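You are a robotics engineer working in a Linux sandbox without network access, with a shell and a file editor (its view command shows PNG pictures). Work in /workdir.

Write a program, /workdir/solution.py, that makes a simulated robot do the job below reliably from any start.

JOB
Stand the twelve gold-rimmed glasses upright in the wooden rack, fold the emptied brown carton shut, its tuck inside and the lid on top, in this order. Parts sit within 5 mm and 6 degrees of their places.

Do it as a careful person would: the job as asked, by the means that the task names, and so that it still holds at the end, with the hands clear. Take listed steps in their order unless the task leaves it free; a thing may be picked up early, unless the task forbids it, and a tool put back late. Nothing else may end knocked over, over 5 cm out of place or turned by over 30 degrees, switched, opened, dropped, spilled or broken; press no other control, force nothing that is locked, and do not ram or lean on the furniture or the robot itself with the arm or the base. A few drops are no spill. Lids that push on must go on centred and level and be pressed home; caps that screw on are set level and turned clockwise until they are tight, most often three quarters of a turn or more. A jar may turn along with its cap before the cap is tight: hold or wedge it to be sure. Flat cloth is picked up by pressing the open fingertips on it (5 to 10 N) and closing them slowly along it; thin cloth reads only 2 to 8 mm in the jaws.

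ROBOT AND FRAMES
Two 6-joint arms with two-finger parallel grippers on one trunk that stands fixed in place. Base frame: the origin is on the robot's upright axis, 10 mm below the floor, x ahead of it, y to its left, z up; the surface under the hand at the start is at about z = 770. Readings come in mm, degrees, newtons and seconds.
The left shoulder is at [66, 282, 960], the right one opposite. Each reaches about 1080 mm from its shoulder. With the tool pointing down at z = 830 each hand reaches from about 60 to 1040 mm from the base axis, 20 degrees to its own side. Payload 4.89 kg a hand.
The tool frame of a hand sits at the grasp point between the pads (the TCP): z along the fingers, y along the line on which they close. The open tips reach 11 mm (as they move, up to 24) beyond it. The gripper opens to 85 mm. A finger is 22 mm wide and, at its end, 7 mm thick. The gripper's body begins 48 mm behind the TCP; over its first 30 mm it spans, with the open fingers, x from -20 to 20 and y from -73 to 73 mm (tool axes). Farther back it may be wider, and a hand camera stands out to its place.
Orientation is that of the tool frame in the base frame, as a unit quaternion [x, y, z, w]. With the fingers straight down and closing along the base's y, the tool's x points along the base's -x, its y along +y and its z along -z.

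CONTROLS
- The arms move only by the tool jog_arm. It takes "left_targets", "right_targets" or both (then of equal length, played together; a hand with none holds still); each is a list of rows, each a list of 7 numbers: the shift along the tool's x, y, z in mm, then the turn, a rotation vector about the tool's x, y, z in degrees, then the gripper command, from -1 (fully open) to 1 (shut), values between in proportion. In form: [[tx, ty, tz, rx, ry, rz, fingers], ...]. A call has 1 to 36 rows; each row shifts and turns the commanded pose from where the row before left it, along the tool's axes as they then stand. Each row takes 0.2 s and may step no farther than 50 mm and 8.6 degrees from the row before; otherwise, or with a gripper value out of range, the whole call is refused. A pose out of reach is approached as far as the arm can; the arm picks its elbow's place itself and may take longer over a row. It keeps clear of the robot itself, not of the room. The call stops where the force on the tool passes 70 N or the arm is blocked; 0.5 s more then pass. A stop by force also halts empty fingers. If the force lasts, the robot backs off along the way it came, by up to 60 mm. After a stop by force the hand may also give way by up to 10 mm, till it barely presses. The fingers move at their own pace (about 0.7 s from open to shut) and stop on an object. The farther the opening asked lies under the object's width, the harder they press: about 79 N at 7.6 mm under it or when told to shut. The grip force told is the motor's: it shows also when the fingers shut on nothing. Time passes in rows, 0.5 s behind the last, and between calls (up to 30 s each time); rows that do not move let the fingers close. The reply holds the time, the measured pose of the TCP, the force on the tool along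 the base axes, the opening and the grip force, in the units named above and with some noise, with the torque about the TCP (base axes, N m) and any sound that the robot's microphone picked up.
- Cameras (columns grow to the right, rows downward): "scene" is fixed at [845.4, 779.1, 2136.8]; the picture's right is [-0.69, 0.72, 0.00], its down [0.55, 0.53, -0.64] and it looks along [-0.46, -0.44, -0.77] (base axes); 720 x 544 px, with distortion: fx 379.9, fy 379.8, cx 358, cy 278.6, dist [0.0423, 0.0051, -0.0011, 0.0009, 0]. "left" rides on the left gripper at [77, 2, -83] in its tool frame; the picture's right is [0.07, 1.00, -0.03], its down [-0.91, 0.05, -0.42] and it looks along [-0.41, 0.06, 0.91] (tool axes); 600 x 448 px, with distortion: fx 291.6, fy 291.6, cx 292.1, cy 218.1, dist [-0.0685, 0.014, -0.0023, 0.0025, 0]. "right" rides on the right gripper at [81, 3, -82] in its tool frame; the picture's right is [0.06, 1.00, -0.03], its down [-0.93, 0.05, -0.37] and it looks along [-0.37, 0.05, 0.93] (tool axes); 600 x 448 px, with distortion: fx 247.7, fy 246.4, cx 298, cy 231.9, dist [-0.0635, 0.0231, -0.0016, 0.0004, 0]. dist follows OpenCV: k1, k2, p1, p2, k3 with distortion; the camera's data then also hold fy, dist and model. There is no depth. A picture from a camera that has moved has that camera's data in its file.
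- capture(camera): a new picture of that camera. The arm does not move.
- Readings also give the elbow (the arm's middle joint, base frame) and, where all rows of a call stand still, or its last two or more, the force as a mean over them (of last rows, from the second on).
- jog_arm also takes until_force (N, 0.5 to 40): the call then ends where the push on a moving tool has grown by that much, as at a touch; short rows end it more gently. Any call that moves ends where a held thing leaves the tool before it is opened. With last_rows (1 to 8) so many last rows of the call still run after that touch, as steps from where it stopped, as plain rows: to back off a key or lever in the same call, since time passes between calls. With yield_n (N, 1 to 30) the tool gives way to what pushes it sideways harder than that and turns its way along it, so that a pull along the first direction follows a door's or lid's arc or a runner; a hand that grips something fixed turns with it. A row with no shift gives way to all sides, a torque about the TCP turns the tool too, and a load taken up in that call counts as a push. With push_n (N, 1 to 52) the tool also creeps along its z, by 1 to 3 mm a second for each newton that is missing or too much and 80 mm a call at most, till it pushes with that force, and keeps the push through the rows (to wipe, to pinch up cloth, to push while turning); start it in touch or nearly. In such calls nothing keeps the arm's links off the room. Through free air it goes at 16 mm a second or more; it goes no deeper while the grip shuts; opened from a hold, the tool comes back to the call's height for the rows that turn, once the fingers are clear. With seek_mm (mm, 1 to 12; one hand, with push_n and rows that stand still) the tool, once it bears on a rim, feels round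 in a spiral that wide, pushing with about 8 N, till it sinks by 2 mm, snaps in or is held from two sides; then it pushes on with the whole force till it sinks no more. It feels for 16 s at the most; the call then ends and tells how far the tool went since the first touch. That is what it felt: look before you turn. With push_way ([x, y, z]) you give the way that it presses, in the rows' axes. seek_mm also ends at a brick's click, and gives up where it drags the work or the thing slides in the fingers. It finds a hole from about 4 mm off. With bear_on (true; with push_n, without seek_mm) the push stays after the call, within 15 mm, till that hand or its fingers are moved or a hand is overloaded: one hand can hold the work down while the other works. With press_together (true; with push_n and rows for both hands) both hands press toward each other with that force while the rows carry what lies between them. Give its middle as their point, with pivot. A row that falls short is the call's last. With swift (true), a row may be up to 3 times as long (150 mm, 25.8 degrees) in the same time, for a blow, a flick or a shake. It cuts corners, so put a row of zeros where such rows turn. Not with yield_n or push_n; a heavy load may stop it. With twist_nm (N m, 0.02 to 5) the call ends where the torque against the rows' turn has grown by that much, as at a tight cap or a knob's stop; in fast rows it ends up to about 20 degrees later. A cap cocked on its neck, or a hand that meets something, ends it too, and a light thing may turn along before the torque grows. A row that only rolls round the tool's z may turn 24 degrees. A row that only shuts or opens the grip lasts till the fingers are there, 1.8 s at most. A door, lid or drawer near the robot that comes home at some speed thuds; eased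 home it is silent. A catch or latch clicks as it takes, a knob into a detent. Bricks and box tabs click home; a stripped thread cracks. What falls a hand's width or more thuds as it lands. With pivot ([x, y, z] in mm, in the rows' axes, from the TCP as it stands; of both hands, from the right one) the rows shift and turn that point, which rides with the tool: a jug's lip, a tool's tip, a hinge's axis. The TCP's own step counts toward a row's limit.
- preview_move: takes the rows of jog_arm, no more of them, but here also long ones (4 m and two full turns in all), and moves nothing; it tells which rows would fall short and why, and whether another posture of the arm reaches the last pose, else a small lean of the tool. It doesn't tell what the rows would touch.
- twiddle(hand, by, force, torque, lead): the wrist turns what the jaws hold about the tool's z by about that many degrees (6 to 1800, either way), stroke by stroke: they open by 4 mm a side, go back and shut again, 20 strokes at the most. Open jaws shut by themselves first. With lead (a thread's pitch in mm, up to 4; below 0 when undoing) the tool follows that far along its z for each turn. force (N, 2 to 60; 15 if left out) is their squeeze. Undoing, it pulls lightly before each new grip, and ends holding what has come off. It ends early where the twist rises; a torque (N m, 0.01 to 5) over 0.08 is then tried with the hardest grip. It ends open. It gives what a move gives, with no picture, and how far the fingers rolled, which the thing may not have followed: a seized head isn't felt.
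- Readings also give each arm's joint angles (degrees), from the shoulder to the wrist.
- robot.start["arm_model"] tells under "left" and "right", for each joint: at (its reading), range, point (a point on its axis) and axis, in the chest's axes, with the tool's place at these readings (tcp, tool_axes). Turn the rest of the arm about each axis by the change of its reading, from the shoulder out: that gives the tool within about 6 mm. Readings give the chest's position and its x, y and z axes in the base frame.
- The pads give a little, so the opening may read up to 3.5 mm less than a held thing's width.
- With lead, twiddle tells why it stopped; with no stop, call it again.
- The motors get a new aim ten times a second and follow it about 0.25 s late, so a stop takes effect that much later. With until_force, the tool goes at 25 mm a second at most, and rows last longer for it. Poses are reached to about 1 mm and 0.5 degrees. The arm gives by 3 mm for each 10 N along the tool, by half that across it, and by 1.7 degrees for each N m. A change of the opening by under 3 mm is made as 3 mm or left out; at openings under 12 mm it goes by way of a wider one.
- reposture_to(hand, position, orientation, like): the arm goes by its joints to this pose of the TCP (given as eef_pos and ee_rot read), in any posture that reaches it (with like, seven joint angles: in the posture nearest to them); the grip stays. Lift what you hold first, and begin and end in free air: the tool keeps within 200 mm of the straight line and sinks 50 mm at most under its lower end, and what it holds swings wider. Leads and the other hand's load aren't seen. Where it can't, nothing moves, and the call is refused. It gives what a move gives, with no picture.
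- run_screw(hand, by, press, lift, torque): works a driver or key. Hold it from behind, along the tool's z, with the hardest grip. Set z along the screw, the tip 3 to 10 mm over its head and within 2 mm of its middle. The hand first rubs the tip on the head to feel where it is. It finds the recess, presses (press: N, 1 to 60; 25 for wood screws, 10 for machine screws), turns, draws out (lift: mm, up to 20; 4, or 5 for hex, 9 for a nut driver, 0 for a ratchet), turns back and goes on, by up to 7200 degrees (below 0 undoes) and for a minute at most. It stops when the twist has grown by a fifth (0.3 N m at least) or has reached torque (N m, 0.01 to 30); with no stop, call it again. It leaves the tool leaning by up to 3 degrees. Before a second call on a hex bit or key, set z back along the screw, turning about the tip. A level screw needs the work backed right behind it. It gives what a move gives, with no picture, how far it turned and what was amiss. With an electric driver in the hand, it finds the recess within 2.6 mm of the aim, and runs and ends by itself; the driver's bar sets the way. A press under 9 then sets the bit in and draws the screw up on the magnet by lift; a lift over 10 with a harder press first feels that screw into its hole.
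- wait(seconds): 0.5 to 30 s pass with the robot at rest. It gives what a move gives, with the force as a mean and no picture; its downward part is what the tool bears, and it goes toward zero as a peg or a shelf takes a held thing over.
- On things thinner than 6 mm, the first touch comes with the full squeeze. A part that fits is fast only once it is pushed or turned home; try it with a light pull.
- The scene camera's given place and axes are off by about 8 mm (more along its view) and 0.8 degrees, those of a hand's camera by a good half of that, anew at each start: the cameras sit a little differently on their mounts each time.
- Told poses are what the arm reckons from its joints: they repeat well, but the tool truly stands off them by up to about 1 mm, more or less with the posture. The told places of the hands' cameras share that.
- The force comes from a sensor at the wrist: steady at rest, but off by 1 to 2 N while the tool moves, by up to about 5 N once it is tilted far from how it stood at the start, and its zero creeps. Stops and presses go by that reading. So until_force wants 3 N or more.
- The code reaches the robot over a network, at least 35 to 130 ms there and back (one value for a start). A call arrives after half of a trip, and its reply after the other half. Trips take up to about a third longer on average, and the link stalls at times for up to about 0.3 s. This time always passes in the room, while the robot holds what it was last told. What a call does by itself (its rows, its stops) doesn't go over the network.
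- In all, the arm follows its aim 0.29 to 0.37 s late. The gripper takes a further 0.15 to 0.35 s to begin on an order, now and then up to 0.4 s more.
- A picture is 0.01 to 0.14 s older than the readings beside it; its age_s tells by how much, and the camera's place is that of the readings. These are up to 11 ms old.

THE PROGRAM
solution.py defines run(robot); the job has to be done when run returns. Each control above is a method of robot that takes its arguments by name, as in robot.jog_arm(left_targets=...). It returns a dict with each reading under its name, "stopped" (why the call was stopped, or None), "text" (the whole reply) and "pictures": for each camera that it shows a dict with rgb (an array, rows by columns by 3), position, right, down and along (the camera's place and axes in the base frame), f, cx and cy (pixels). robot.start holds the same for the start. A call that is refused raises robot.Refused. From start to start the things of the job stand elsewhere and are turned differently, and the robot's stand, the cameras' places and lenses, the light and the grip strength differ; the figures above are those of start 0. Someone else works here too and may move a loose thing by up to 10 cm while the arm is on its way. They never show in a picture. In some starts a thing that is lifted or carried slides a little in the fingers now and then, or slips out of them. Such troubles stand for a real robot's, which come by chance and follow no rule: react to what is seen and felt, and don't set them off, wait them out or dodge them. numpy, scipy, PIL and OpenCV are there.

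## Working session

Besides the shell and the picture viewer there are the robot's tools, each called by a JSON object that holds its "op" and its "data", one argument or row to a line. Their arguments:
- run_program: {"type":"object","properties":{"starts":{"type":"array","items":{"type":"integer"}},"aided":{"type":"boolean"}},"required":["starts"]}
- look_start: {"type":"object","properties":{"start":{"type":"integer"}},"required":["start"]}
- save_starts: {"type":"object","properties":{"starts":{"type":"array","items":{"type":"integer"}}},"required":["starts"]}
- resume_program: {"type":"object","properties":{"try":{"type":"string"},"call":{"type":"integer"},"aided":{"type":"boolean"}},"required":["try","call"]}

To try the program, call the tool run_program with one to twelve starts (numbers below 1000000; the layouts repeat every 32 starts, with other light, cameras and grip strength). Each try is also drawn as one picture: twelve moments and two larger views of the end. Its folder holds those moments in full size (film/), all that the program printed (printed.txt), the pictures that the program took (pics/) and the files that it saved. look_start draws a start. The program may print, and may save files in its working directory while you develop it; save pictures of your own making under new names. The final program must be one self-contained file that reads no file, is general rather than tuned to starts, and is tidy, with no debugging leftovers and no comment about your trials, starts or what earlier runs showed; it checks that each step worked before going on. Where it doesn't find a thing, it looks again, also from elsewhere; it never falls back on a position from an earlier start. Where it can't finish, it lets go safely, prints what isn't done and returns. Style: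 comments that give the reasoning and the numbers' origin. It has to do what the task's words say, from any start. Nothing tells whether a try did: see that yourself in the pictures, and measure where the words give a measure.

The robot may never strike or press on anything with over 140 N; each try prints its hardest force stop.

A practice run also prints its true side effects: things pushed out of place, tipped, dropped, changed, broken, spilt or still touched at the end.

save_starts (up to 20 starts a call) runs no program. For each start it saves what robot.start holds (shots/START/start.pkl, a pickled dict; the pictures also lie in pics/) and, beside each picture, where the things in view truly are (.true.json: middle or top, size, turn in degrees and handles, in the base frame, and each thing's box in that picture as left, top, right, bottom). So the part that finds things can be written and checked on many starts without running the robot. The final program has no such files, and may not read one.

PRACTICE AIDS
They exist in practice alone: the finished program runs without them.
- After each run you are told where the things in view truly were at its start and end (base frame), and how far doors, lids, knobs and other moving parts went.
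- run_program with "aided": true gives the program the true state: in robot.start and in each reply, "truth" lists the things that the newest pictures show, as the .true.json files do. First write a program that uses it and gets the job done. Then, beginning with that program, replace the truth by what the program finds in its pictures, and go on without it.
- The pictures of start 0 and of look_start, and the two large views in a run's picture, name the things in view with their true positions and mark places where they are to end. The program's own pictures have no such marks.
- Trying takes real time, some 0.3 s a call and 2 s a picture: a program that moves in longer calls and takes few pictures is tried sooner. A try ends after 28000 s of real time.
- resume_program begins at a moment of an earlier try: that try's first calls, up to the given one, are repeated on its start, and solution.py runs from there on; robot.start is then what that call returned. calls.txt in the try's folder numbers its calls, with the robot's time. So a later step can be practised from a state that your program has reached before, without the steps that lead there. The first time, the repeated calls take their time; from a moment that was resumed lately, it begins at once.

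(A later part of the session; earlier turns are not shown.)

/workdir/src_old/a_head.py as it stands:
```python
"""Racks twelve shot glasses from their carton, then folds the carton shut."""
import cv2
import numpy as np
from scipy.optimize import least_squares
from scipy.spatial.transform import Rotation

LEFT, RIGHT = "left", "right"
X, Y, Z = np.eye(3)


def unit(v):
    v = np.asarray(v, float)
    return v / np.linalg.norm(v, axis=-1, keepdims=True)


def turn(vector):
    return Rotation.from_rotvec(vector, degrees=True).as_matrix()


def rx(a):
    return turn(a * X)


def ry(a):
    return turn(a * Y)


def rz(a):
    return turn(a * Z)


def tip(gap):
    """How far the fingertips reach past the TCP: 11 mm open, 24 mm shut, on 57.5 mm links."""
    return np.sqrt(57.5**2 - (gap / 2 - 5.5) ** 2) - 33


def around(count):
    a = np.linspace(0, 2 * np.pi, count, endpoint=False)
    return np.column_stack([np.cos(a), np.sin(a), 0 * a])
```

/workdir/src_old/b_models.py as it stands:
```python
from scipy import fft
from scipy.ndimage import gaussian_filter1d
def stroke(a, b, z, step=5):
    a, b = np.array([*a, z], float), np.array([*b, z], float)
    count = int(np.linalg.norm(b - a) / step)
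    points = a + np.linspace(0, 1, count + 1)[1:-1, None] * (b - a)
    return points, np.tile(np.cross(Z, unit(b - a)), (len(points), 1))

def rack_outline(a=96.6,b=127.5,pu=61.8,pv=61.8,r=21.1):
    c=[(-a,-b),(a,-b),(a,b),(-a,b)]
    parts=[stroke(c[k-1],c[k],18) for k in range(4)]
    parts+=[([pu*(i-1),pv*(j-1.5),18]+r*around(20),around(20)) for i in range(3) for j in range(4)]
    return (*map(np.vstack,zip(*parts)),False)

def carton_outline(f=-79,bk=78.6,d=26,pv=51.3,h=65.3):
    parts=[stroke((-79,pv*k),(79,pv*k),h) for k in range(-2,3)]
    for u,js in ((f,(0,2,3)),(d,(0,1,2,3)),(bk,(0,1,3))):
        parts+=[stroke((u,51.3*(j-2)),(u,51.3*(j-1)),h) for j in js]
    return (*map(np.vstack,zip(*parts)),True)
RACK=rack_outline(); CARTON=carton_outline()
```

```bash
cd /workdir && ls && wc -l src/* && cat build.py && cat src/a_head.py src/b_models.py
```

```text
build.py
dev.py
dv.py
e1.py
e10.py
e11.py
e12.py
e13.py
e14.py
e15.py
e16.py
e17.py
e18.py
e19.py
e2.py
e20.py
e21.py
e22.py
e23.py
e24.py
e25.py
e26.py
e27.py
e28.py
e29.py
e3.py
e30.py
e31.py
e32.py
e33.py
e34.py
e35.py
e36.py
e37.py
e38.py
e39.py
e4.py
e40.py
e5.py
e6.py
e7.py
e8.py
e8b.py
e9.py
ed.py
hd.py
kin.py
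l2.sh
lg.sh
lib.py
mc.py
off.py
pics
pre.py
runs
shots
solution.py
src
src_old
start0
summ.py
t1.py
t10.py
t11.py
t12.py
t13.py
t14.py
t15.py
t16.py
t17.py
t18.py
t19.py
t2.py
t3.py
t4.py
t5.py
t6.py
t7.py
t8.py
t9.py
tl.sh
up.py
v
vt.py
   76 src/a_head.py
   71 src/b_models.py
  215 src/c_vision.py
  166 src/d_hands.py
   91 src/e_scene.py
  187 src/f_glasses.py
   94 src/g_carton.py
  153 src/h_job.py
   64 src/z_debug.py
 1117 total
# usage: build.py [final | dev | resume RUN CALL 'python statements using job']
import sys,glob,pickle
mode=sys.argv[1] if len(sys.argv)>1 else 'dev'
parts=sorted(glob.glob('/workdir/src/[a-y]_*.py'))+([] if mode=='final' else ['/workdir/src/z_debug.py'])
s='\n\n'.join(open(p).read() for p in parts)
if mode=='resume':
    run,call,code=sys.argv[2],int(sys.argv[3]),sys.argv[4]
    st=open(f'/workdir/runs/{run}/state{call:04d}.pkl','rb').read()
    body='\n'.join('        '+l for l in code.split('\n'))
    s+=f'\ndef run(robot):\n    job=_restore(robot,pickle.loads({st!r}),{call})\n    try:\n{body}\n    except Trouble as t: print("Trouble",t)\n'
if mode=='dev' and len(sys.argv)>2: s+='\n'+open(sys.argv[2]).read()
compile(s,'solution.py','exec'); open('/workdir/solution.py','w').write(s)
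"""Stands twelve shot glasses from their carton in the rack, then folds the carton shut.

1. The hand cameras find rack and carton by their outlines; several views give their size, the
   table's height and how each camera sits on its mount.
2. The left hand racks the upright glasses, holding them from inside. It hands the upturned ones
   to the right hand, which turns them over.
3. Both hands fold the carton: front wall and flap with the tuck inside, then the lid on top.
4. The card has no catch and springs open when let go, so the rack is stood on the lid as a weight.

Units are mm, degrees and newtons. A thing's own axes are u (away from the robot), v (to the left)
and w (up from what it stands on). Its measures are those at size 1, taken from camera views and by
touch; the size that is found, the same for all three kinds of things, scales them.
"""
import copy
import itertools
import re

import cv2
import numpy as np
from scipy import fft
from scipy.ndimage import gaussian_filter1d
from scipy.optimize import least_squares
from scipy.spatial.transform import Rotation

X, Y, Z = np.eye(3)
DOWN = np.diag([-1.0, 1, -1])  # Fingers down, closing along the base's y.
TABLE = 770  # As told, to within 2 cm: it only starts the search.


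class Trouble(Exception):
    """A step has not worked."""


class Slipped(Trouble):
    """A hand has missed or lost what it was to hold."""


def unit(v):
    v = np.asarray(v, float)
    return v / np.linalg.norm(v, axis=-1, keepdims=True)


def apart(a, b):
    """The distance between two points, seen from above."""
    return np.hypot(a[0] - b[0], a[1] - b[1])


def at_height(point, z):
    return np.array([point[0], point[1], z])


def turn(vector):
    return Rotation.from_rotvec(vector, degrees=True).as_matrix()


def rx(angle):
    return turn(angle * X)


def ry(angle):
    return turn(angle * Y)


def rz(angle):
    return turn(angle * Z)


def around(count):
    """Points on the level unit circle."""
    a = np.linspace(0, 2 * np.pi, count, endpoint=False)
    return np.column_stack([np.cos(a), np.sin(a), 0 * a])


def tip(gap):
    """How far the fingertips reach past the TCP: 11 mm open, 24 mm shut, on 57.5 mm links."""
    return np.sqrt(57.5**2 - (gap / 2 - 5.5) ** 2) - 33
# ---------------------------------------------------------------------------------- the things

SEATS = list(itertools.product(range(3), range(4)))  # Row and column of a cell or a pocket.
GLASS_HEIGHT, GLASS_RIM, GLASS_FOOT = 63.3, 45.8, 39.0  # The foot's width is taken 11 mm up.
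RACK_HALF, RACK_TOP, POCKET_DEPTH = (96.6, 127.5), 18.0, 10.0
CARTON_HALF, CARTON_TOP, CELL_WIDTH = (81.5, 103.6), 65.3, 51.3
FRONT_WALL, FLAP, BACK_WALL = 66.0, 53.0, 68.0  # From crease to crease.
FLAP_TOP, LID_TOP = 69.0, 71.0  # Heights when shut.


def pocket(seat):
    """The middle of a pocket's mouth, in the rack's axes."""
    return np.array([61.8 * (seat[0] - 1), 61.8 * (seat[1] - 1.5), RACK_TOP])


def cell(seat):
    """The top of a glass in a cell, in the carton's axes; it is level with the dividers."""
    return np.array([52.8 * (seat[0] - 1), CELL_WIDTH * (seat[1] - 1.5), CARTON_TOP])


def stroke(start, end, height):
    """Points 5 mm apart on a level line, and their normals, to the left of it."""
    a, b = np.array([*start, height], float), np.array([*end, height], float)
    points = np.linspace(a, b, int(np.linalg.norm(b - a) / 5) + 1)[1:-1]
    return points, np.tile(np.cross(Z, unit(b - a)), (len(points), 1))


class Thing:
    """Something that stands level and is known by the outline of its top."""

    def __init__(self, place, yaw, size):
        self.place, self.yaw, self.size = np.array(place, float), yaw, size

    def at(self, local):
        return self.place + self.size * np.asarray(local, float) @ rz(self.yaw).T

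    def local(self, point):
        return (point - self.place) @ rz(self.yaw) / self.size

    def corners(self):
        return self.at([[i * self.half[0], j * self.half[1], 0] for i in (-1, 1) for j in (-1, 1)])

    def edges(self):
        return self.at(self.points), self.normals @ rz(self.yaw).T


def rack_outline():
    """The board's edge and the pockets' mouths; the normals point to the paler side, the board."""
    u, v = RACK_HALF
    corners = [(-u, -v), (u, -v), (u, v), (-u, v)]
    parts = [stroke(corners[k - 1], corners[k], RACK_TOP) for k in range(4)]
    parts += [(pocket(seat) + 21.1 * around(20), around(20)) for seat in SEATS]
    return map(np.vstack, zip(*parts))


def carton_outline():
    """The pale cut edges of walls and dividers. Rows 0 and 1 have no divider between them."""
    parts = [stroke((-79, CELL_WIDTH * k), (79, CELL_WIDTH * k), CARTON_TOP) for k in range(-2, 3)]
    for u, columns in ((-79, (0, 2, 3)), (26, (0, 1, 2, 3)), (78.6, (0, 1, 3))):
        parts += [stroke((u, CELL_WIDTH * (j - 2)), (u, CELL_WIDTH * (j - 1)), CARTON_TOP) for j in columns]
    return map(np.vstack, zip(*parts))


class Rack(Thing):
    name, half, ridged = "rack", RACK_HALF, False
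    points, normals = rack_outline()


class Carton(Thing):
    name, half, ridged = "carton", CARTON_HALF, True
    points, normals = carton_outline()
```

```bash
cd /workdir && cat src/d_hands.py src/e_scene.py
```

```text
# -------------------------------------------------------------------------------------- moving

# The corners of the shut fingertips, in the tool's axes.
FINGERTIPS = np.array([[i * x, j * y, z] for x, y, z in ((11, 6.5, 24), (7.5, 13.5, 18))
                       for i in (-1, 1) for j in (-1, 1)])


def angles(tool):
    """An orientation as its lean from straight down (about x and y) and its twist.

    Moves that are straight in these angles never wind the wrist past its half turn.
    """
    axis = np.cross(-Z, tool[:, 2])
    sine = np.linalg.norm(axis)
    lean = axis / max(sine, 1e-9) * np.degrees(np.arctan2(sine, -tool[2, 2]))
    twist = turn(-lean) @ tool @ DOWN.T
    return np.array([lean[0], lean[1], np.degrees(np.arctan2(twist[1, 0], twist[0, 0]))])


def oriented(lean_x, lean_y, twist):
    return turn([lean_x, lean_y, 0]) @ rz(twist) @ DOWN


def leaning(heading, lean):
    """Fingers that point down and toward a heading, with the camera on their upper side."""
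    return rz(heading + 180) @ ry(lean) @ DOWN


class Link:
    """The robot with its latest readings and its two hands."""

    def __init__(self, robot):
        self.robot, self.reply = robot, dict(robot.start)
        self.left = Hand(self, "left", [500, 300, TABLE + 230], DOWN)
        self.right = Hand(self, "right", [420, -320, TABLE + 230], rz(-90) @ DOWN)

    def call(self, control, **arguments):
        try:
            self.reply.update(getattr(self.robot, control)(**arguments))
        except self.robot.Refused as refusal:
            raise Trouble(f"a move was refused: {refusal}") from refusal
        return self.reply


class Hand:
    """Gathers moves to poses in the base frame as rows, and plays them in as few calls as it can."""

    def __init__(self, link, side, *rest):
        self.link, self.side, self.rest = link, side, rest
        self.rows, self.mount, self.load = [], np.zeros(6), None
        self.gap = float(self.read("finger_gap"))
        self.settle()
        start = link.reply
        picture = start["pictures"][side]
        self.eye = (picture["position"] - self.place) @ self.tool
        self.lens = self.tool.T @ np.column_stack([picture[k] for k in ("right", "down", "along")])
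        self.shoulder = np.add(start["chest position"], start["arm_model"][side]["point"][0])

    def read(self, name):
        return np.array(self.link.reply[f"{self.side}_{name}"], float)

    def measured(self):
        return self.read("eef_pos"), Rotation.from_quat(self.read("ee_rot")).as_matrix()

    def settle(self):
        """Plans on from the measured pose, which takes the arm's error out of short moves."""
        self.place, self.tool = self.measured()
        return self

    def spare(self, place, tool=DOWN):
        """By how much the arm is short of being stretched at a pose, less 12 mm to be safe.

        By the arm model, upper arm and forearm make 817 mm. The wrist lies 255 mm behind the TCP,
        133 mm beside their plane and 100 mm from their end, square to the tool.
        """
        wrist = place - 255 * tool[:, 2] - self.shoulder
        out = np.sqrt(wrist[:2] @ wrist[:2] - 133**2)
        offset = 100 * unit([-tool[2, 2], tool[:2, 2] @ unit(wrist[:2])])
        return 817 - np.linalg.norm([out, wrist[2]] - offset) - 12

    def to(self, place, tool=None, gap=None, step=45, swing=8):
        """Adds a straight move, in rows of at most step mm and swing degrees."""
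        self.gap = self.gap if gap is None else gap
        first, last = angles(self.tool), angles(self.tool if tool is None else tool)
        shift = place - self.place
        for count in itertools.count(max(1, int(np.ceil(np.linalg.norm(shift) / step)))):
            tools = [oriented(*a) for a in np.linspace(first, last, count + 1)]
            turns = Rotation.from_matrix([a.T @ b for a, b in zip(tools, tools[1:])]).as_rotvec(degrees=True)
            if np.linalg.norm(turns, axis=1).max() <= swing:
                break
        fingers = np.clip(1 - self.gap / 42.5, -1, 1)
        self.rows += [np.r_[shift @ a / count, b, fingers].tolist() for a, b in zip(tools, turns)]
        self.place, self.tool = self.place + shift, tools[-1]
        return self

    def by(self, shift, **how):
        return self.to(self.place + shift, **how)

    def rise(self, height, **how):
        return self.by(max(height - self.place[2], 0) * Z, **how)

    def pause(self, rows=1):
        for _ in range(rows):
            self.to(self.place)
        return self

    def fingers(self, gap):
        return self.to(self.place, gap=gap)

    def park(self):
        return self.rise(TABLE + 170).to(*self.rest)

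    def aim(self, target, distance, tool):
        """Adds a move that shows a point in the upper part of the picture, clear of the fingers."""
        place = target - tool @ (self.eye + distance * self.lens @ unit([0, -0.22, 1]))
        inward = unit(at_height(self.shoulder - place, 0))
        return self.to(place + max(20 - self.spare(place, tool), 0) * inward, tool)

    def go(self, **options):
        """Plays the gathered rows. Returns whether a touch that was asked for ended them."""
        rows, self.rows = self.rows, []
        for first in range(0, len(rows), 36):
            part = rows[first:first + 36]
            reply = self.link.call("jog_arm", **{f"{self.side}_targets": part}, **options)
            why = reply["stopped"] or ("a pose was out of reach" if "out of reach" in reply["text"] else "")
            if why:
                row = re.search(r"row (\d+)", why)
                self.gap = 42.5 * (1 - part[min(int(row[1]), len(part)) - 1 if row else -1][6])
                self.link.left.settle()  # A stop resets what both hands were told.
                self.link.right.settle()
                if "as much as was asked" in why:
                    return True
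                raise (Slipped if "left the tool" in why else Trouble)(why)
        return False

    def arrive(self):
        self.go()
        return self.settle()

    def feel(self, shift, force=4, step=3):
        """Moves slowly until something is touched; returns whether it was."""
        self.go()
        return self.by(shift, step=step).go(until_force=force)

    def grip(self, gap):
        """Drives the fingers toward an opening; returns the one at which they stop."""
        self.fingers(gap).go()
        return float(self.read("finger_gap"))

    def bear_down(self, force):
        """Presses straight down, and goes on doing so until this hand is next moved."""
        self.go()
        self.pause(6).go(push_n=force, push_way=(-Z @ self.tool).tolist(), bear_on=True)

    def lowest(self):
        """The measured height of the shut fingertips."""
        place, tool = self.measured()
        return place[2] + np.min(FINGERTIPS @ tool[2])

    def look(self):
        """Ends the gathered moves, in free air, and takes a picture once the hand is still."""
        if self.rows:
            self.pause().go()
        picture = self.link.call("capture", camera=self.side)["pictures"][self.side]
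        self.settle()
        return View(picture, self.mount, self.place, self.tool, float(self.read("finger_gap")))
# ------------------------------------------------------------------- keeping track of the things


class Scene:
    """Where rack and carton stand."""

    def __init__(self, link):
        self.left, self.right = link.left, link.right
        self.rack = self.carton = self.size = self.table = None

    def survey(self):
        """Finds rack and carton, their size and the table's height, and sets the cameras right."""
        for _ in range(3):
            views = self.discover()
            # Twists far apart tell a mount's error from a thing's place; the leans give the height.
            for hand, target, poses in (
                    (self.left, (self.rack.place + self.carton.place) / 2, ((0, -5), (90, 15), (-70, 5), (-150, 30))),
                    (self.right, self.rack.place, ((-90, 15), (0, -10), (70, 5), (150, 30)))):
                views += [hand.aim(target + 35 * Z, 290, rz(twist) @ ry(lean) @ DOWN).look() for twist, lean in poses]
                hand.park().go()
            sightings = []
            for view, thing in itertools.product(views, (self.rack, self.carton)):
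                if view.sees(thing.edges()[0]).mean() > 0.5:
                    sizes = thing.size * np.linspace(0.96, 1.04, 5)
                    found = search(view, type(thing), thing.place, 200, [thing.yaw], sizes)
                    if refine(view, found, free_size=True) > 0.5 and apart(found.place, thing.place) < 30:
                        sightings.append((view, thing, match(view, found, 1.5)))
            mounts = self.left.mount, self.right.mount
            if all(sum(view.mount is mount for view, _, _ in sightings) >= 4 for mount in mounts):
                error = adjust(sightings, self.rack, self.carton, mounts)
                if error < 0.4 and all(agreement(view, thing) > 0.4 for view, thing, _ in sightings):
                    self.size, self.table = self.rack.size, self.rack.place[2]
                    return
            for mount in mounts:  # The views disagree, as when a thing was moved meanwhile.
                mount[:] = 0
        raise Trouble("the views of rack and carton do not agree")

    def discover(self):
        """Looks over the table from 46 cm until both things are found; returns the views."""
        views, found = [], {}
        for hand, spot in ((self.left, (730, 100)), (self.right, (700, -100)), (self.left, (620, 280)),
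                           (self.right, (600, -280)), (self.left, (830, 150)), (self.right, (830, 0))):
            other = self.right if hand is self.left else self.left
            other.park().go()
            middle = np.array([*spot, TABLE], float)
            views.append(hand.aim(middle, 460, DOWN).look())
            for kind in {Rack, Carton} - set(found):
                thing = search(views[-1], kind, middle, 400, np.arange(-50, 51, 2), np.arange(0.88, 1.13, 0.03))
                if refine(views[-1], thing, free_size=True) > 0.55 and views[-1].sees(thing.edges()[0]).mean() > 0.7:
                    found[kind] = thing
            if len(found) == 2 and len(views) >= 2:
                self.rack, self.carton = found[Rack], found[Carton]
                self.right.park().go()
                return views
        raise Trouble("rack and carton were not both found")

    @staticmethod
    def sight(view, thing, swing):
        """A thing as it now shows within 15 cm and swing degrees of where it was, or None."""
        found = search(view, type(thing), thing.place, 300, thing.yaw + np.arange(-swing, swing + 1, 2), [thing.size])
        return found if refine(view, found) > 0.4 and view.sees(found.edges()[0]).mean() > 0.4 else None

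    @staticmethod
    def moved(a, b):
        return np.linalg.norm(a.corners() - b.corners(), axis=1).max()

    def locate(self, hand, thing, tool=None):
        """Finds a thing again from well above it, if need be from further places; returns the view."""
        tool = hand.tool if tool is None else tool
        hand.rise(thing.place[2] + 170)
        for x, y, distance in ((0, 0, 320), (-60, 0, 400), (0, 90, 400), (0, -90, 400), (80, 0, 400)):
            view = hand.aim(thing.place + [x, y, 20], distance, tool).look()
            found = self.sight(view, thing, 44)
            if found:
                thing.place, thing.yaw = found.place, found.yaw
                return view
        raise Trouble(f"the {thing.name} was not found again")

    def approach(self, hand, thing, pose):
        """Goes to a pose that depends on a thing, and follows if that was moved; returns the view from there."""
        for _ in range(4):
            view = hand.to(*pose()).look()
            found = self.sight(view, thing, 10)
            if found and self.moved(found, thing) < 6:
                thing.place, thing.yaw = found.place, found.yaw
                return view
            before = copy.deepcopy(thing)
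            self.locate(hand, thing)
            if self.moved(before, thing) < 3:  # It was only hidden from close by.
                return hand.to(*pose()).look()
        raise Trouble(f"the {thing.name} does not stay put")
```

```bash
cd /workdir && cat src/g_carton.py src/h_job.py src/z_debug.py
```

```text
# ---------------------------------------------------------------------------------- the carton

FRONT_CREASE, BACK_CREASE = np.array([-CARTON_HALF[0], 0, 2]), np.array([CARTON_HALF[0], 0, 2])
LID_HOLD = 75  # The v at which the left hand holds the lid: far left, to leave room for the rack.


def ray(angle):
    """A direction square to the creases, in the carton's axes: 0 is toward the robot, 90 up."""
    return ry(angle) @ -X


class Folder:
    """Pulls and folds the carton."""

    def __init__(self, scene):
        self.scene, self.left, self.right = scene, scene.left, scene.right
        self.carton, self.size = scene.carton, scene.size

    def touching(self, tool, local, outward):
        """The pose in which the shut fingertips touch a point of a face; tool is in the carton's axes."""
        corners = FINGERTIPS @ tool.T
        corner = corners[np.argmin(corners @ outward)]
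        corner[1] = tip(0) * tool[1, 2]
        yaw = rz(self.carton.yaw)
        return self.carton.at(local) - yaw @ corner, yaw @ tool

    def pinching(self, angle):
        """The pose that holds the tuck's left tab square to wall and flap, these raised by an angle."""
        crease = self.carton.at(FRONT_CREASE + (FRONT_WALL + FLAP) * ray(angle) + 1.5 * CELL_WIDTH * Y)
        tool = rz(self.carton.yaw) @ ry(angle) @ rz(-90) @ DOWN
        return crease - (tip(0) + 7) * tool[:, 2], tool

    def pull(self, shift):
        """Pinches the tuck, which also bends it square, and pulls the carton by shift(); keeps hold."""
        hand, carton = self.left, self.carton
        hand.rise(self.scene.table + 170)
        self.scene.approach(hand, carton, lambda: (carton.at([-130, 50, 190]), self.pinching(0)[1], 40))
        place, tool = self.pinching(0)
        hand.to(place + 30 * Z, tool).arrive().to(place + 25 * Z, tool).to(place, step=12)
        hand.grip(0)
        carton.place = carton.place + shift()
        hand.to(*self.pinching(3), step=10).pause(2).go()

    def raise_front(self):
        """Lifts the front by the pinched tuck until the right hand can prop it from outside."""
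        left, right = self.left, self.right
        for angle in np.linspace(4, 72, 18):
            left.to(*self.pinching(angle))
        left.go()
        place, tool = self.propping(55, ray(-35))
        right.to(at_height(place - [90, 30, 0], self.scene.table + 200), tool, 0).to(place - 50 * X).arrive()
        right.to(*self.propping(70, ray(-20)), step=8).go()
        left.fingers(14).by(-30 * left.tool[:, 2]).by(50 * left.tool[:, 0]).go()

    def propping(self, angle, outward):
        return self.touching(oriented(30, -30, 0), FRONT_CREASE + 79 * ray(angle) - 45 * Y, outward)

    def fold_flap(self):
        left, right, carton = self.left, self.right, self.carton
        across = rz(-90) @ DOWN
        left.to(carton.at([-20, 130, 200]), rz(carton.yaw) @ across, 0)
        view = left.to(carton.at([-20, CELL_WIDTH, 200])).look()
        found = self.scene.sight(view, carton, 10)
        if not found or self.scene.moved(found, carton) > 30:
            raise Trouble("the carton was lost from sight while folding")
        carton.place, carton.yaw = found.place, found.yaw
        left.to(*self.touching(across, [53, CELL_WIDTH, CARTON_TOP + 30], Z)).by(-27 * self.size * Z, step=15)
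        left.bear_down(8)
        for angle in np.linspace(70, 110, 14):
            right.to(*self.propping(angle, -X), step=6)
        for local in ([-50, -45, 76], [-50, -45, 70], [-67, -45, 69.5]):
            right.to(*self.touching(oriented(30, -30, 0), local, Z), step=4)
        right.bear_down(15)
        if abs(right.lowest() - carton.at(FLAP_TOP * Z)[2]) > 3:
            raise Trouble("the flap does not lie flat")

    def fold_lid(self):
        left, carton = self.left, self.carton

        def behind(wall, lid):
            local = BACK_CREASE + BACK_WALL * ray(90 + wall) + 97 * ray(wall + lid) + LID_HOLD * Y
            return self.touching(rx(-25) @ rz(-90) @ DOWN, local, ray(wall + lid + 90))

        clear = carton.at(200 * Z)[2] + 30
        place, tool = behind(49, 75)
        left.rise(clear).arrive().to(at_height(place, clear), tool).to(place, step=25)
        for lid in np.linspace(75, 0, 14):
            left.to(*behind(49, lid))
        for wall in np.linspace(49, 2, 16):
            left.to(*behind(wall, 0))
        left.bear_down(15)
        if abs(left.lowest() - carton.at(LID_TOP * Z)[2]) > 3:
            raise Trouble("the lid does not lie flat")
        self.right.by(30 * Z, step=10).by([-60, -60, 40]).go()
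# ------------------------------------------------------------------------------------- the job

MIDDLE = [(1, 1), (1, 2)]  # The wall between these pockets is the rack's only handle.


class Job:
    def __init__(self, link):
        self.left, self.right = link.left, link.right
        self.scene = Scene(link)
        self.glasses = self.folder = None

    def find(self):
        self.scene.survey()
        self.glasses, self.folder = Glasses(self.scene), Folder(self.scene)
        self.glasses.sort()

    def nearer(self, enough):
        """The shortest shift toward the robot, along the carton's side, that is enough."""
        for distance in range(0, 330, 10):
            shift = distance * rz(self.scene.carton.yaw) @ -X
            if enough(shift):
                break
        return shift

    def beside_rack(self):
        """The shift sideways that leaves 20 mm between the carton's track and the rack."""
        carton = self.scene.carton
        room = -(carton.local(self.scene.rack.corners())[:, 1].max() + CARTON_HALF[1]) * carton.size
        return np.clip(20 - room, -40, 40) * rz(carton.yaw) @ Y

    def bring_in_reach(self):
        scene, glasses = self.scene, self.glasses
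        above = (glasses.height + 16) * Z

        def rack_shift():
            return self.nearer(lambda shift: all(
                hand.spare(glasses.seated(seat) + above + shift) > 0
                for hand, seats in zip((self.left, self.right), glasses.shares()) for seat in seats))

        def carton_shift():
            return self.nearer(lambda shift: all(
                self.left.spare(scene.carton.at(cell(seat)) + above + shift) > 0 for seat in glasses.upright))

        if carton_shift().any():
            self.folder.pull(lambda: carton_shift() + self.beside_rack())
            self.left.to(*self.folder.pinching(0)).fingers(30).by(60 * Z)
            scene.locate(self.left, scene.carton, DOWN)
        if rack_shift().any() and not glasses.racked & set(MIDDLE):
            self.left.park().go()
            self.take_rack()
            shift = rack_shift()
            self.right.by(4 * Z, step=2).by(shift, step=10).feel(-10 * Z)
            glasses.release(self.right)
            scene.rack.place = scene.rack.place + shift
            scene.locate(self.right, scene.rack)
            self.right.park().go()

    def unpack(self):
        glasses = self.glasses
        self.bring_in_reach()
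        while glasses.upright or glasses.upturned:
            if glasses.upright:
                glasses.rack_upright(glasses.upright[0])
            else:
                glasses.rack_upturned(glasses.upturned[0])

    def take_rack(self):
        hand, rack = self.right, self.scene.rack
        hand.rise(rack.place[2] + 150)
        self.scene.approach(hand, rack, lambda: (rack.at(140 * Z), rz(rack.yaw) @ DOWN, 44 * rack.size))
        hand.to(rack.at(RACK_TOP * Z) + (tip(44) + 70) * Z, rz(rack.yaw) @ DOWN)
        hand.feel(-65 * Z, step=10) or hand.feel(-22 * Z, step=2)
        if abs(hand.place[2] - tip(44) - rack.at((RACK_TOP - POCKET_DEPTH) * Z)[2]) > 4:
            raise Trouble("the fingers did not get into the rack's pockets")
        if abs(hand.by(2 * Z).grip(0) - 23.6 * rack.size) > 4:
            raise Trouble("the fingers missed the rack")
        hand.load = Load(hand, rack.place, Z, 44 * rack.size)

    def rack_on_lid(self):
        """Where the rack is to stand: 10 mm beside the left hand's fingers, which are 20 mm wide."""
        carton = self.scene.carton
        return carton.at([0, LID_HOLD - RACK_HALF[0] - 20 / carton.size, LID_TOP])

    def fold(self):
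        scene, carton = self.scene, self.scene.carton
        back = self.back

        def enough(shift):
            shift = shift + self.beside_rack()
            top = self.rack_on_lid() + shift + rz(carton.yaw) @ [31, 0, 150] * carton.size
            place, tool = self.folder.pinching(72)
            return (carton.place[0] + shift[0] < back and self.right.spare(top) > 0
                    and self.left.spare(place + shift, tool) > 30)

        self.folder.pull(lambda: self.nearer(enough) + self.beside_rack())
        self.folder.raise_front()
        self.folder.fold_flap()
        self.folder.fold_lid()

    def weigh_down(self):
        scene, glasses, hand = self.scene, self.glasses, self.right
        rack, carton = scene.rack, scene.carton
        goal = Rack(self.rack_on_lid(), carton.yaw + 90, scene.size)
        scene.locate(hand, rack, rz(rack.yaw) @ DOWN)
        x = rack.corners()[:, 0].min() - 45
        y = min(rack.place[1] - 30, goal.corners()[:, 1].min() - 70)
        spots = [np.array([x, y - 70 * k, scene.table + glasses.height]) for k in range(2)]
        for seat, spot in zip(MIDDLE, spots):
            view = scene.approach(hand, rack, lambda: (glasses.seated(seat) + 75 * Z, rz(rack.yaw) @ DOWN, 3))
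            rim, _, plain = find_rim(view, glasses.seated(seat), scene.size, 5)
            glasses.take_from_inside(hand, rim)
            glasses.racked.remove(seat)
            hand.to(at_height(spot, hand.place[2]), step=25).to(spot + 2 * Z, step=20).feel(-16 * Z)
            glasses.release(hand)
            hand.by(85 * Z, step=20)
        self.take_rack()
        grip = hand.place[2] - rack.place[2]
        hand.by(12 * Z, step=3).rise(goal.place[2] + grip + 22, step=8)
        hand.by(80 * rz(carton.yaw) @ -X, step=10)
        hand.to(hand.place, rz(goal.yaw) @ DOWN, swing=4)
        beside = carton.local(hand.place) * [1, 0, 1] + carton.local(goal.place) * Y
        hand.to(carton.at(beside), step=10).to(at_height(goal.place, hand.place[2]), step=10).arrive()
        hand.to(goal.place + (grip + 10) * Z, step=4)
        if not hand.feel(-20 * Z, force=12, step=2) or abs(hand.place[2] - grip - goal.place[2]) > 4:
            raise Trouble("the rack did not come to rest on the lid")
        glasses.release(hand)
        rack.place, rack.yaw = goal.place, goal.yaw
        tool = hand.tool
        clear = rack.place[2] + 2 * glasses.height + 25
        for seat, spot in zip(MIDDLE, spots):
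            hand.rise(clear, step=15).to(at_height(spot, clear), tool, 3)
            view = hand.to(spot + 70 * Z).look()
            rim, _, plain = find_rim(view, spot, scene.size, 5)
            glasses.take_from_inside(hand, rim if plain > PLAIN else spot)
            hand.rise(clear, step=20)
            glasses.stand_in_rack(hand, seat, tool)
        self.left.by(rz(carton.yaw) @ [0, 10, 20], step=4).by(rz(carton.yaw) @ [0, 70, 40]).park().go()
        view = scene.locate(hand, rack)
        print([glasses.stands(view, seat) for seat in SEATS])
        hand.to(*hand.rest).go()


def run(robot):
    job = Job(Link(robot))
    try:
        job.find()
        job.back = job.scene.rack.place[0] - 40
        job.unpack()
        job.fold()
        job.weigh_down()
        print("Done.")
    except Trouble as trouble:
        print("Not done:", trouble)
# ---- development only
import pickle, sys, traceback, time as _time
np.set_printoptions(precision=1, suppress=True, linewidth=250)
_LOG = open('log.txt', 'w')
def log(*a): print(*a, file=_LOG, flush=True)
_N = {'call': 0, 'pic': 0, 'truth': {}, 'job': None}
def _where():
    return '<'.join(f'{f.name}' for f in traceback.extract_stack()[::-1] if f.name[0] not in '_<' and f.filename == _where.__code__.co_filename and f.name not in ('run', 'go'))[:60]
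_call0 = Link.call
def _call(self, control, **kw):
    r = _call0(self, control, **kw); _N['call'] += 1
    h = kw.get('camera') or ('left' if 'left_targets' in kw else 'right')
    if control == 'capture':
        _N['pic'] += 1; hand = getattr(self, h, None); sc = _N['job'].scene
        pic = dict(r['pictures'][h]); pic['rgb'] = cv2.imencode('.png', pic['rgb'])[1]
        pickle.dump({'pic': pic, 'truth': r.get('truth', []), 'last': {k: v for k, v in r.items() if k not in ('pictures', 'truth')}, 'mount': hand and hand.mount.copy(),
                     'things': [t and (t.place.copy(), t.yaw, t.size) for t in (sc.rack, sc.carton)]}, open(f"cap{_N['pic']:03d}_{h}.pkl", 'wb'))
        log(f"c{_N['call']} CAP {_N['pic']} {h} {_where()}", ' '.join(f"{t['name'].split()[-2][0]}{t['name'].split()[-1]}={t['now']}" for t in r.get('truth', []) if 'now' in t and 'brown' in t['name']))
    elif control == 'jog_arm':
        hand = getattr(self, h)
        log(f"c{_N['call']}  {h[0]} t{r['t']:.0f} {_where()}", hand.read('eef_pos'), 'e', hand.read('eef_pos') - hand.place, 'F', hand.read('force'), 'gap', r[h + '_finger_gap'], (r['stopped'] or '')[:90], r.pop('heard', ''), 'REACH' if 'out of reach' in r['text'] else '')
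    return r
Link.call = _call
def _show(x):
    if isinstance(x, Thing): return f'{x.name}{x.place} {x.yaw:.1f} {x.size:.3f}'
    if isinstance(x, Hand): return x.side
    if isinstance(x, (float, np.floating)): return f'{x:.2f}'
    if isinstance(x, (tuple, list)) and len(x) < 13: return '(' + ' '.join(map(_show, x)) + ')'
    return str(x) if isinstance(x, (np.ndarray, int, bool, np.bool_, type(None))) and np.size(x) < 13 else '.'
def _spy(f, name, out):
    def _w(*a, **k):
        r = f(*a, **k); log('    ' + name, out(r, *a, **k)); return r
    return _w
refine = _spy(refine, 'fit', lambda r, v, t, **k: f'{_show(t)} q{r:.2f} seen{v.sees(t.edges()[0]).mean():.2f}')
adjust = _spy(adjust, 'adjust', lambda r, s, a, b, m: f'{r:.2f} n{len(s)} {_show(a)} {_show(b)} {m} {[round(agreement(v, t), 2) for v, t, _ in s]}'.replace('np.float64', ''))
find_rim = _spy(find_rim, 'rim', lambda r, v, c, s, sp, axis=Z, **k: f'{_where()[:24]} at {c} off {r[0] - c} tilt {np.degrees(r[1] - axis)} q{r[2]:.2f}')
Hand.lowest = _spy(Hand.lowest, 'lowest', lambda r, h: f"{(r - _N['job'].scene.table) / _N['job'].scene.size:.1f}")
_init0 = Job.__init__
def _init(self, link): _N['job'] = self; _init0(self, link)
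Job.__init__ = _init
def _plain(o): return {k: v for k, v in vars(o).items() if not isinstance(v, (Hand, Link, Scene, Thing, Glasses, Folder, Load))}
def _state():
    j = _N['job']; s = j.scene
    return {n: _plain(o) for n, o in dict(job=j, scene=s, left=j.left, right=j.right, rack=s.rack, carton=s.carton, glasses=j.glasses, folder=j.folder).items()}
def _mark(cls, name):
    f = getattr(cls, name)
    def _w(self, *a, **k):
        log(f"== {name} {_show(a)} after call {_N['call']}")
        pickle.dump(_state(), open(f"state{_N['call']:04d}.pkl", 'wb'))
        try: return f(self, *a, **k)
        except Trouble as t: log('!! TROUBLE', name, repr(t)); raise
    setattr(cls, name, _w)
for _c, _ns in ((Job, 'unpack fold weigh_down take_rack'), (Glasses, 'rack_upright rack_upturned'), (Folder, 'raise_front fold_flap fold_lid')):
    for _n in _ns.split(): _mark(_c, _n)
def _restore(robot, state, call):
    start = dict(robot.start); start['pictures'] = {h: robot.capture(camera=h)['pictures'][h] for h in ('left', 'right')}
    start['arm_model'] = {'left': {'point': [[60, 420, 0]]}, 'right': {'point': [[60, -420, 0]]}}; start.setdefault('chest position', [0, 0, 960])
    class _R:
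        def __getattr__(s, n): return start if n == 'start' else getattr(robot, n)
    j = Job(Link(_R())); s = j.scene; s.rack = Rack(Z, 0, 1); s.carton = Carton(Z, 0, 1); _N['call'] = call + 2
    for n, o in dict(job=j, scene=s, left=j.left, right=j.right, rack=s.rack, carton=s.carton).items(): vars(o).update(state[n])
    j.glasses, j.folder = Glasses(s), Folder(s); vars(j.glasses).update(state['glasses']); vars(j.folder).update(state['folder'])
    j.left.rows = []; j.right.rows = []; j.left.settle(); j.right.settle()
    return j
```

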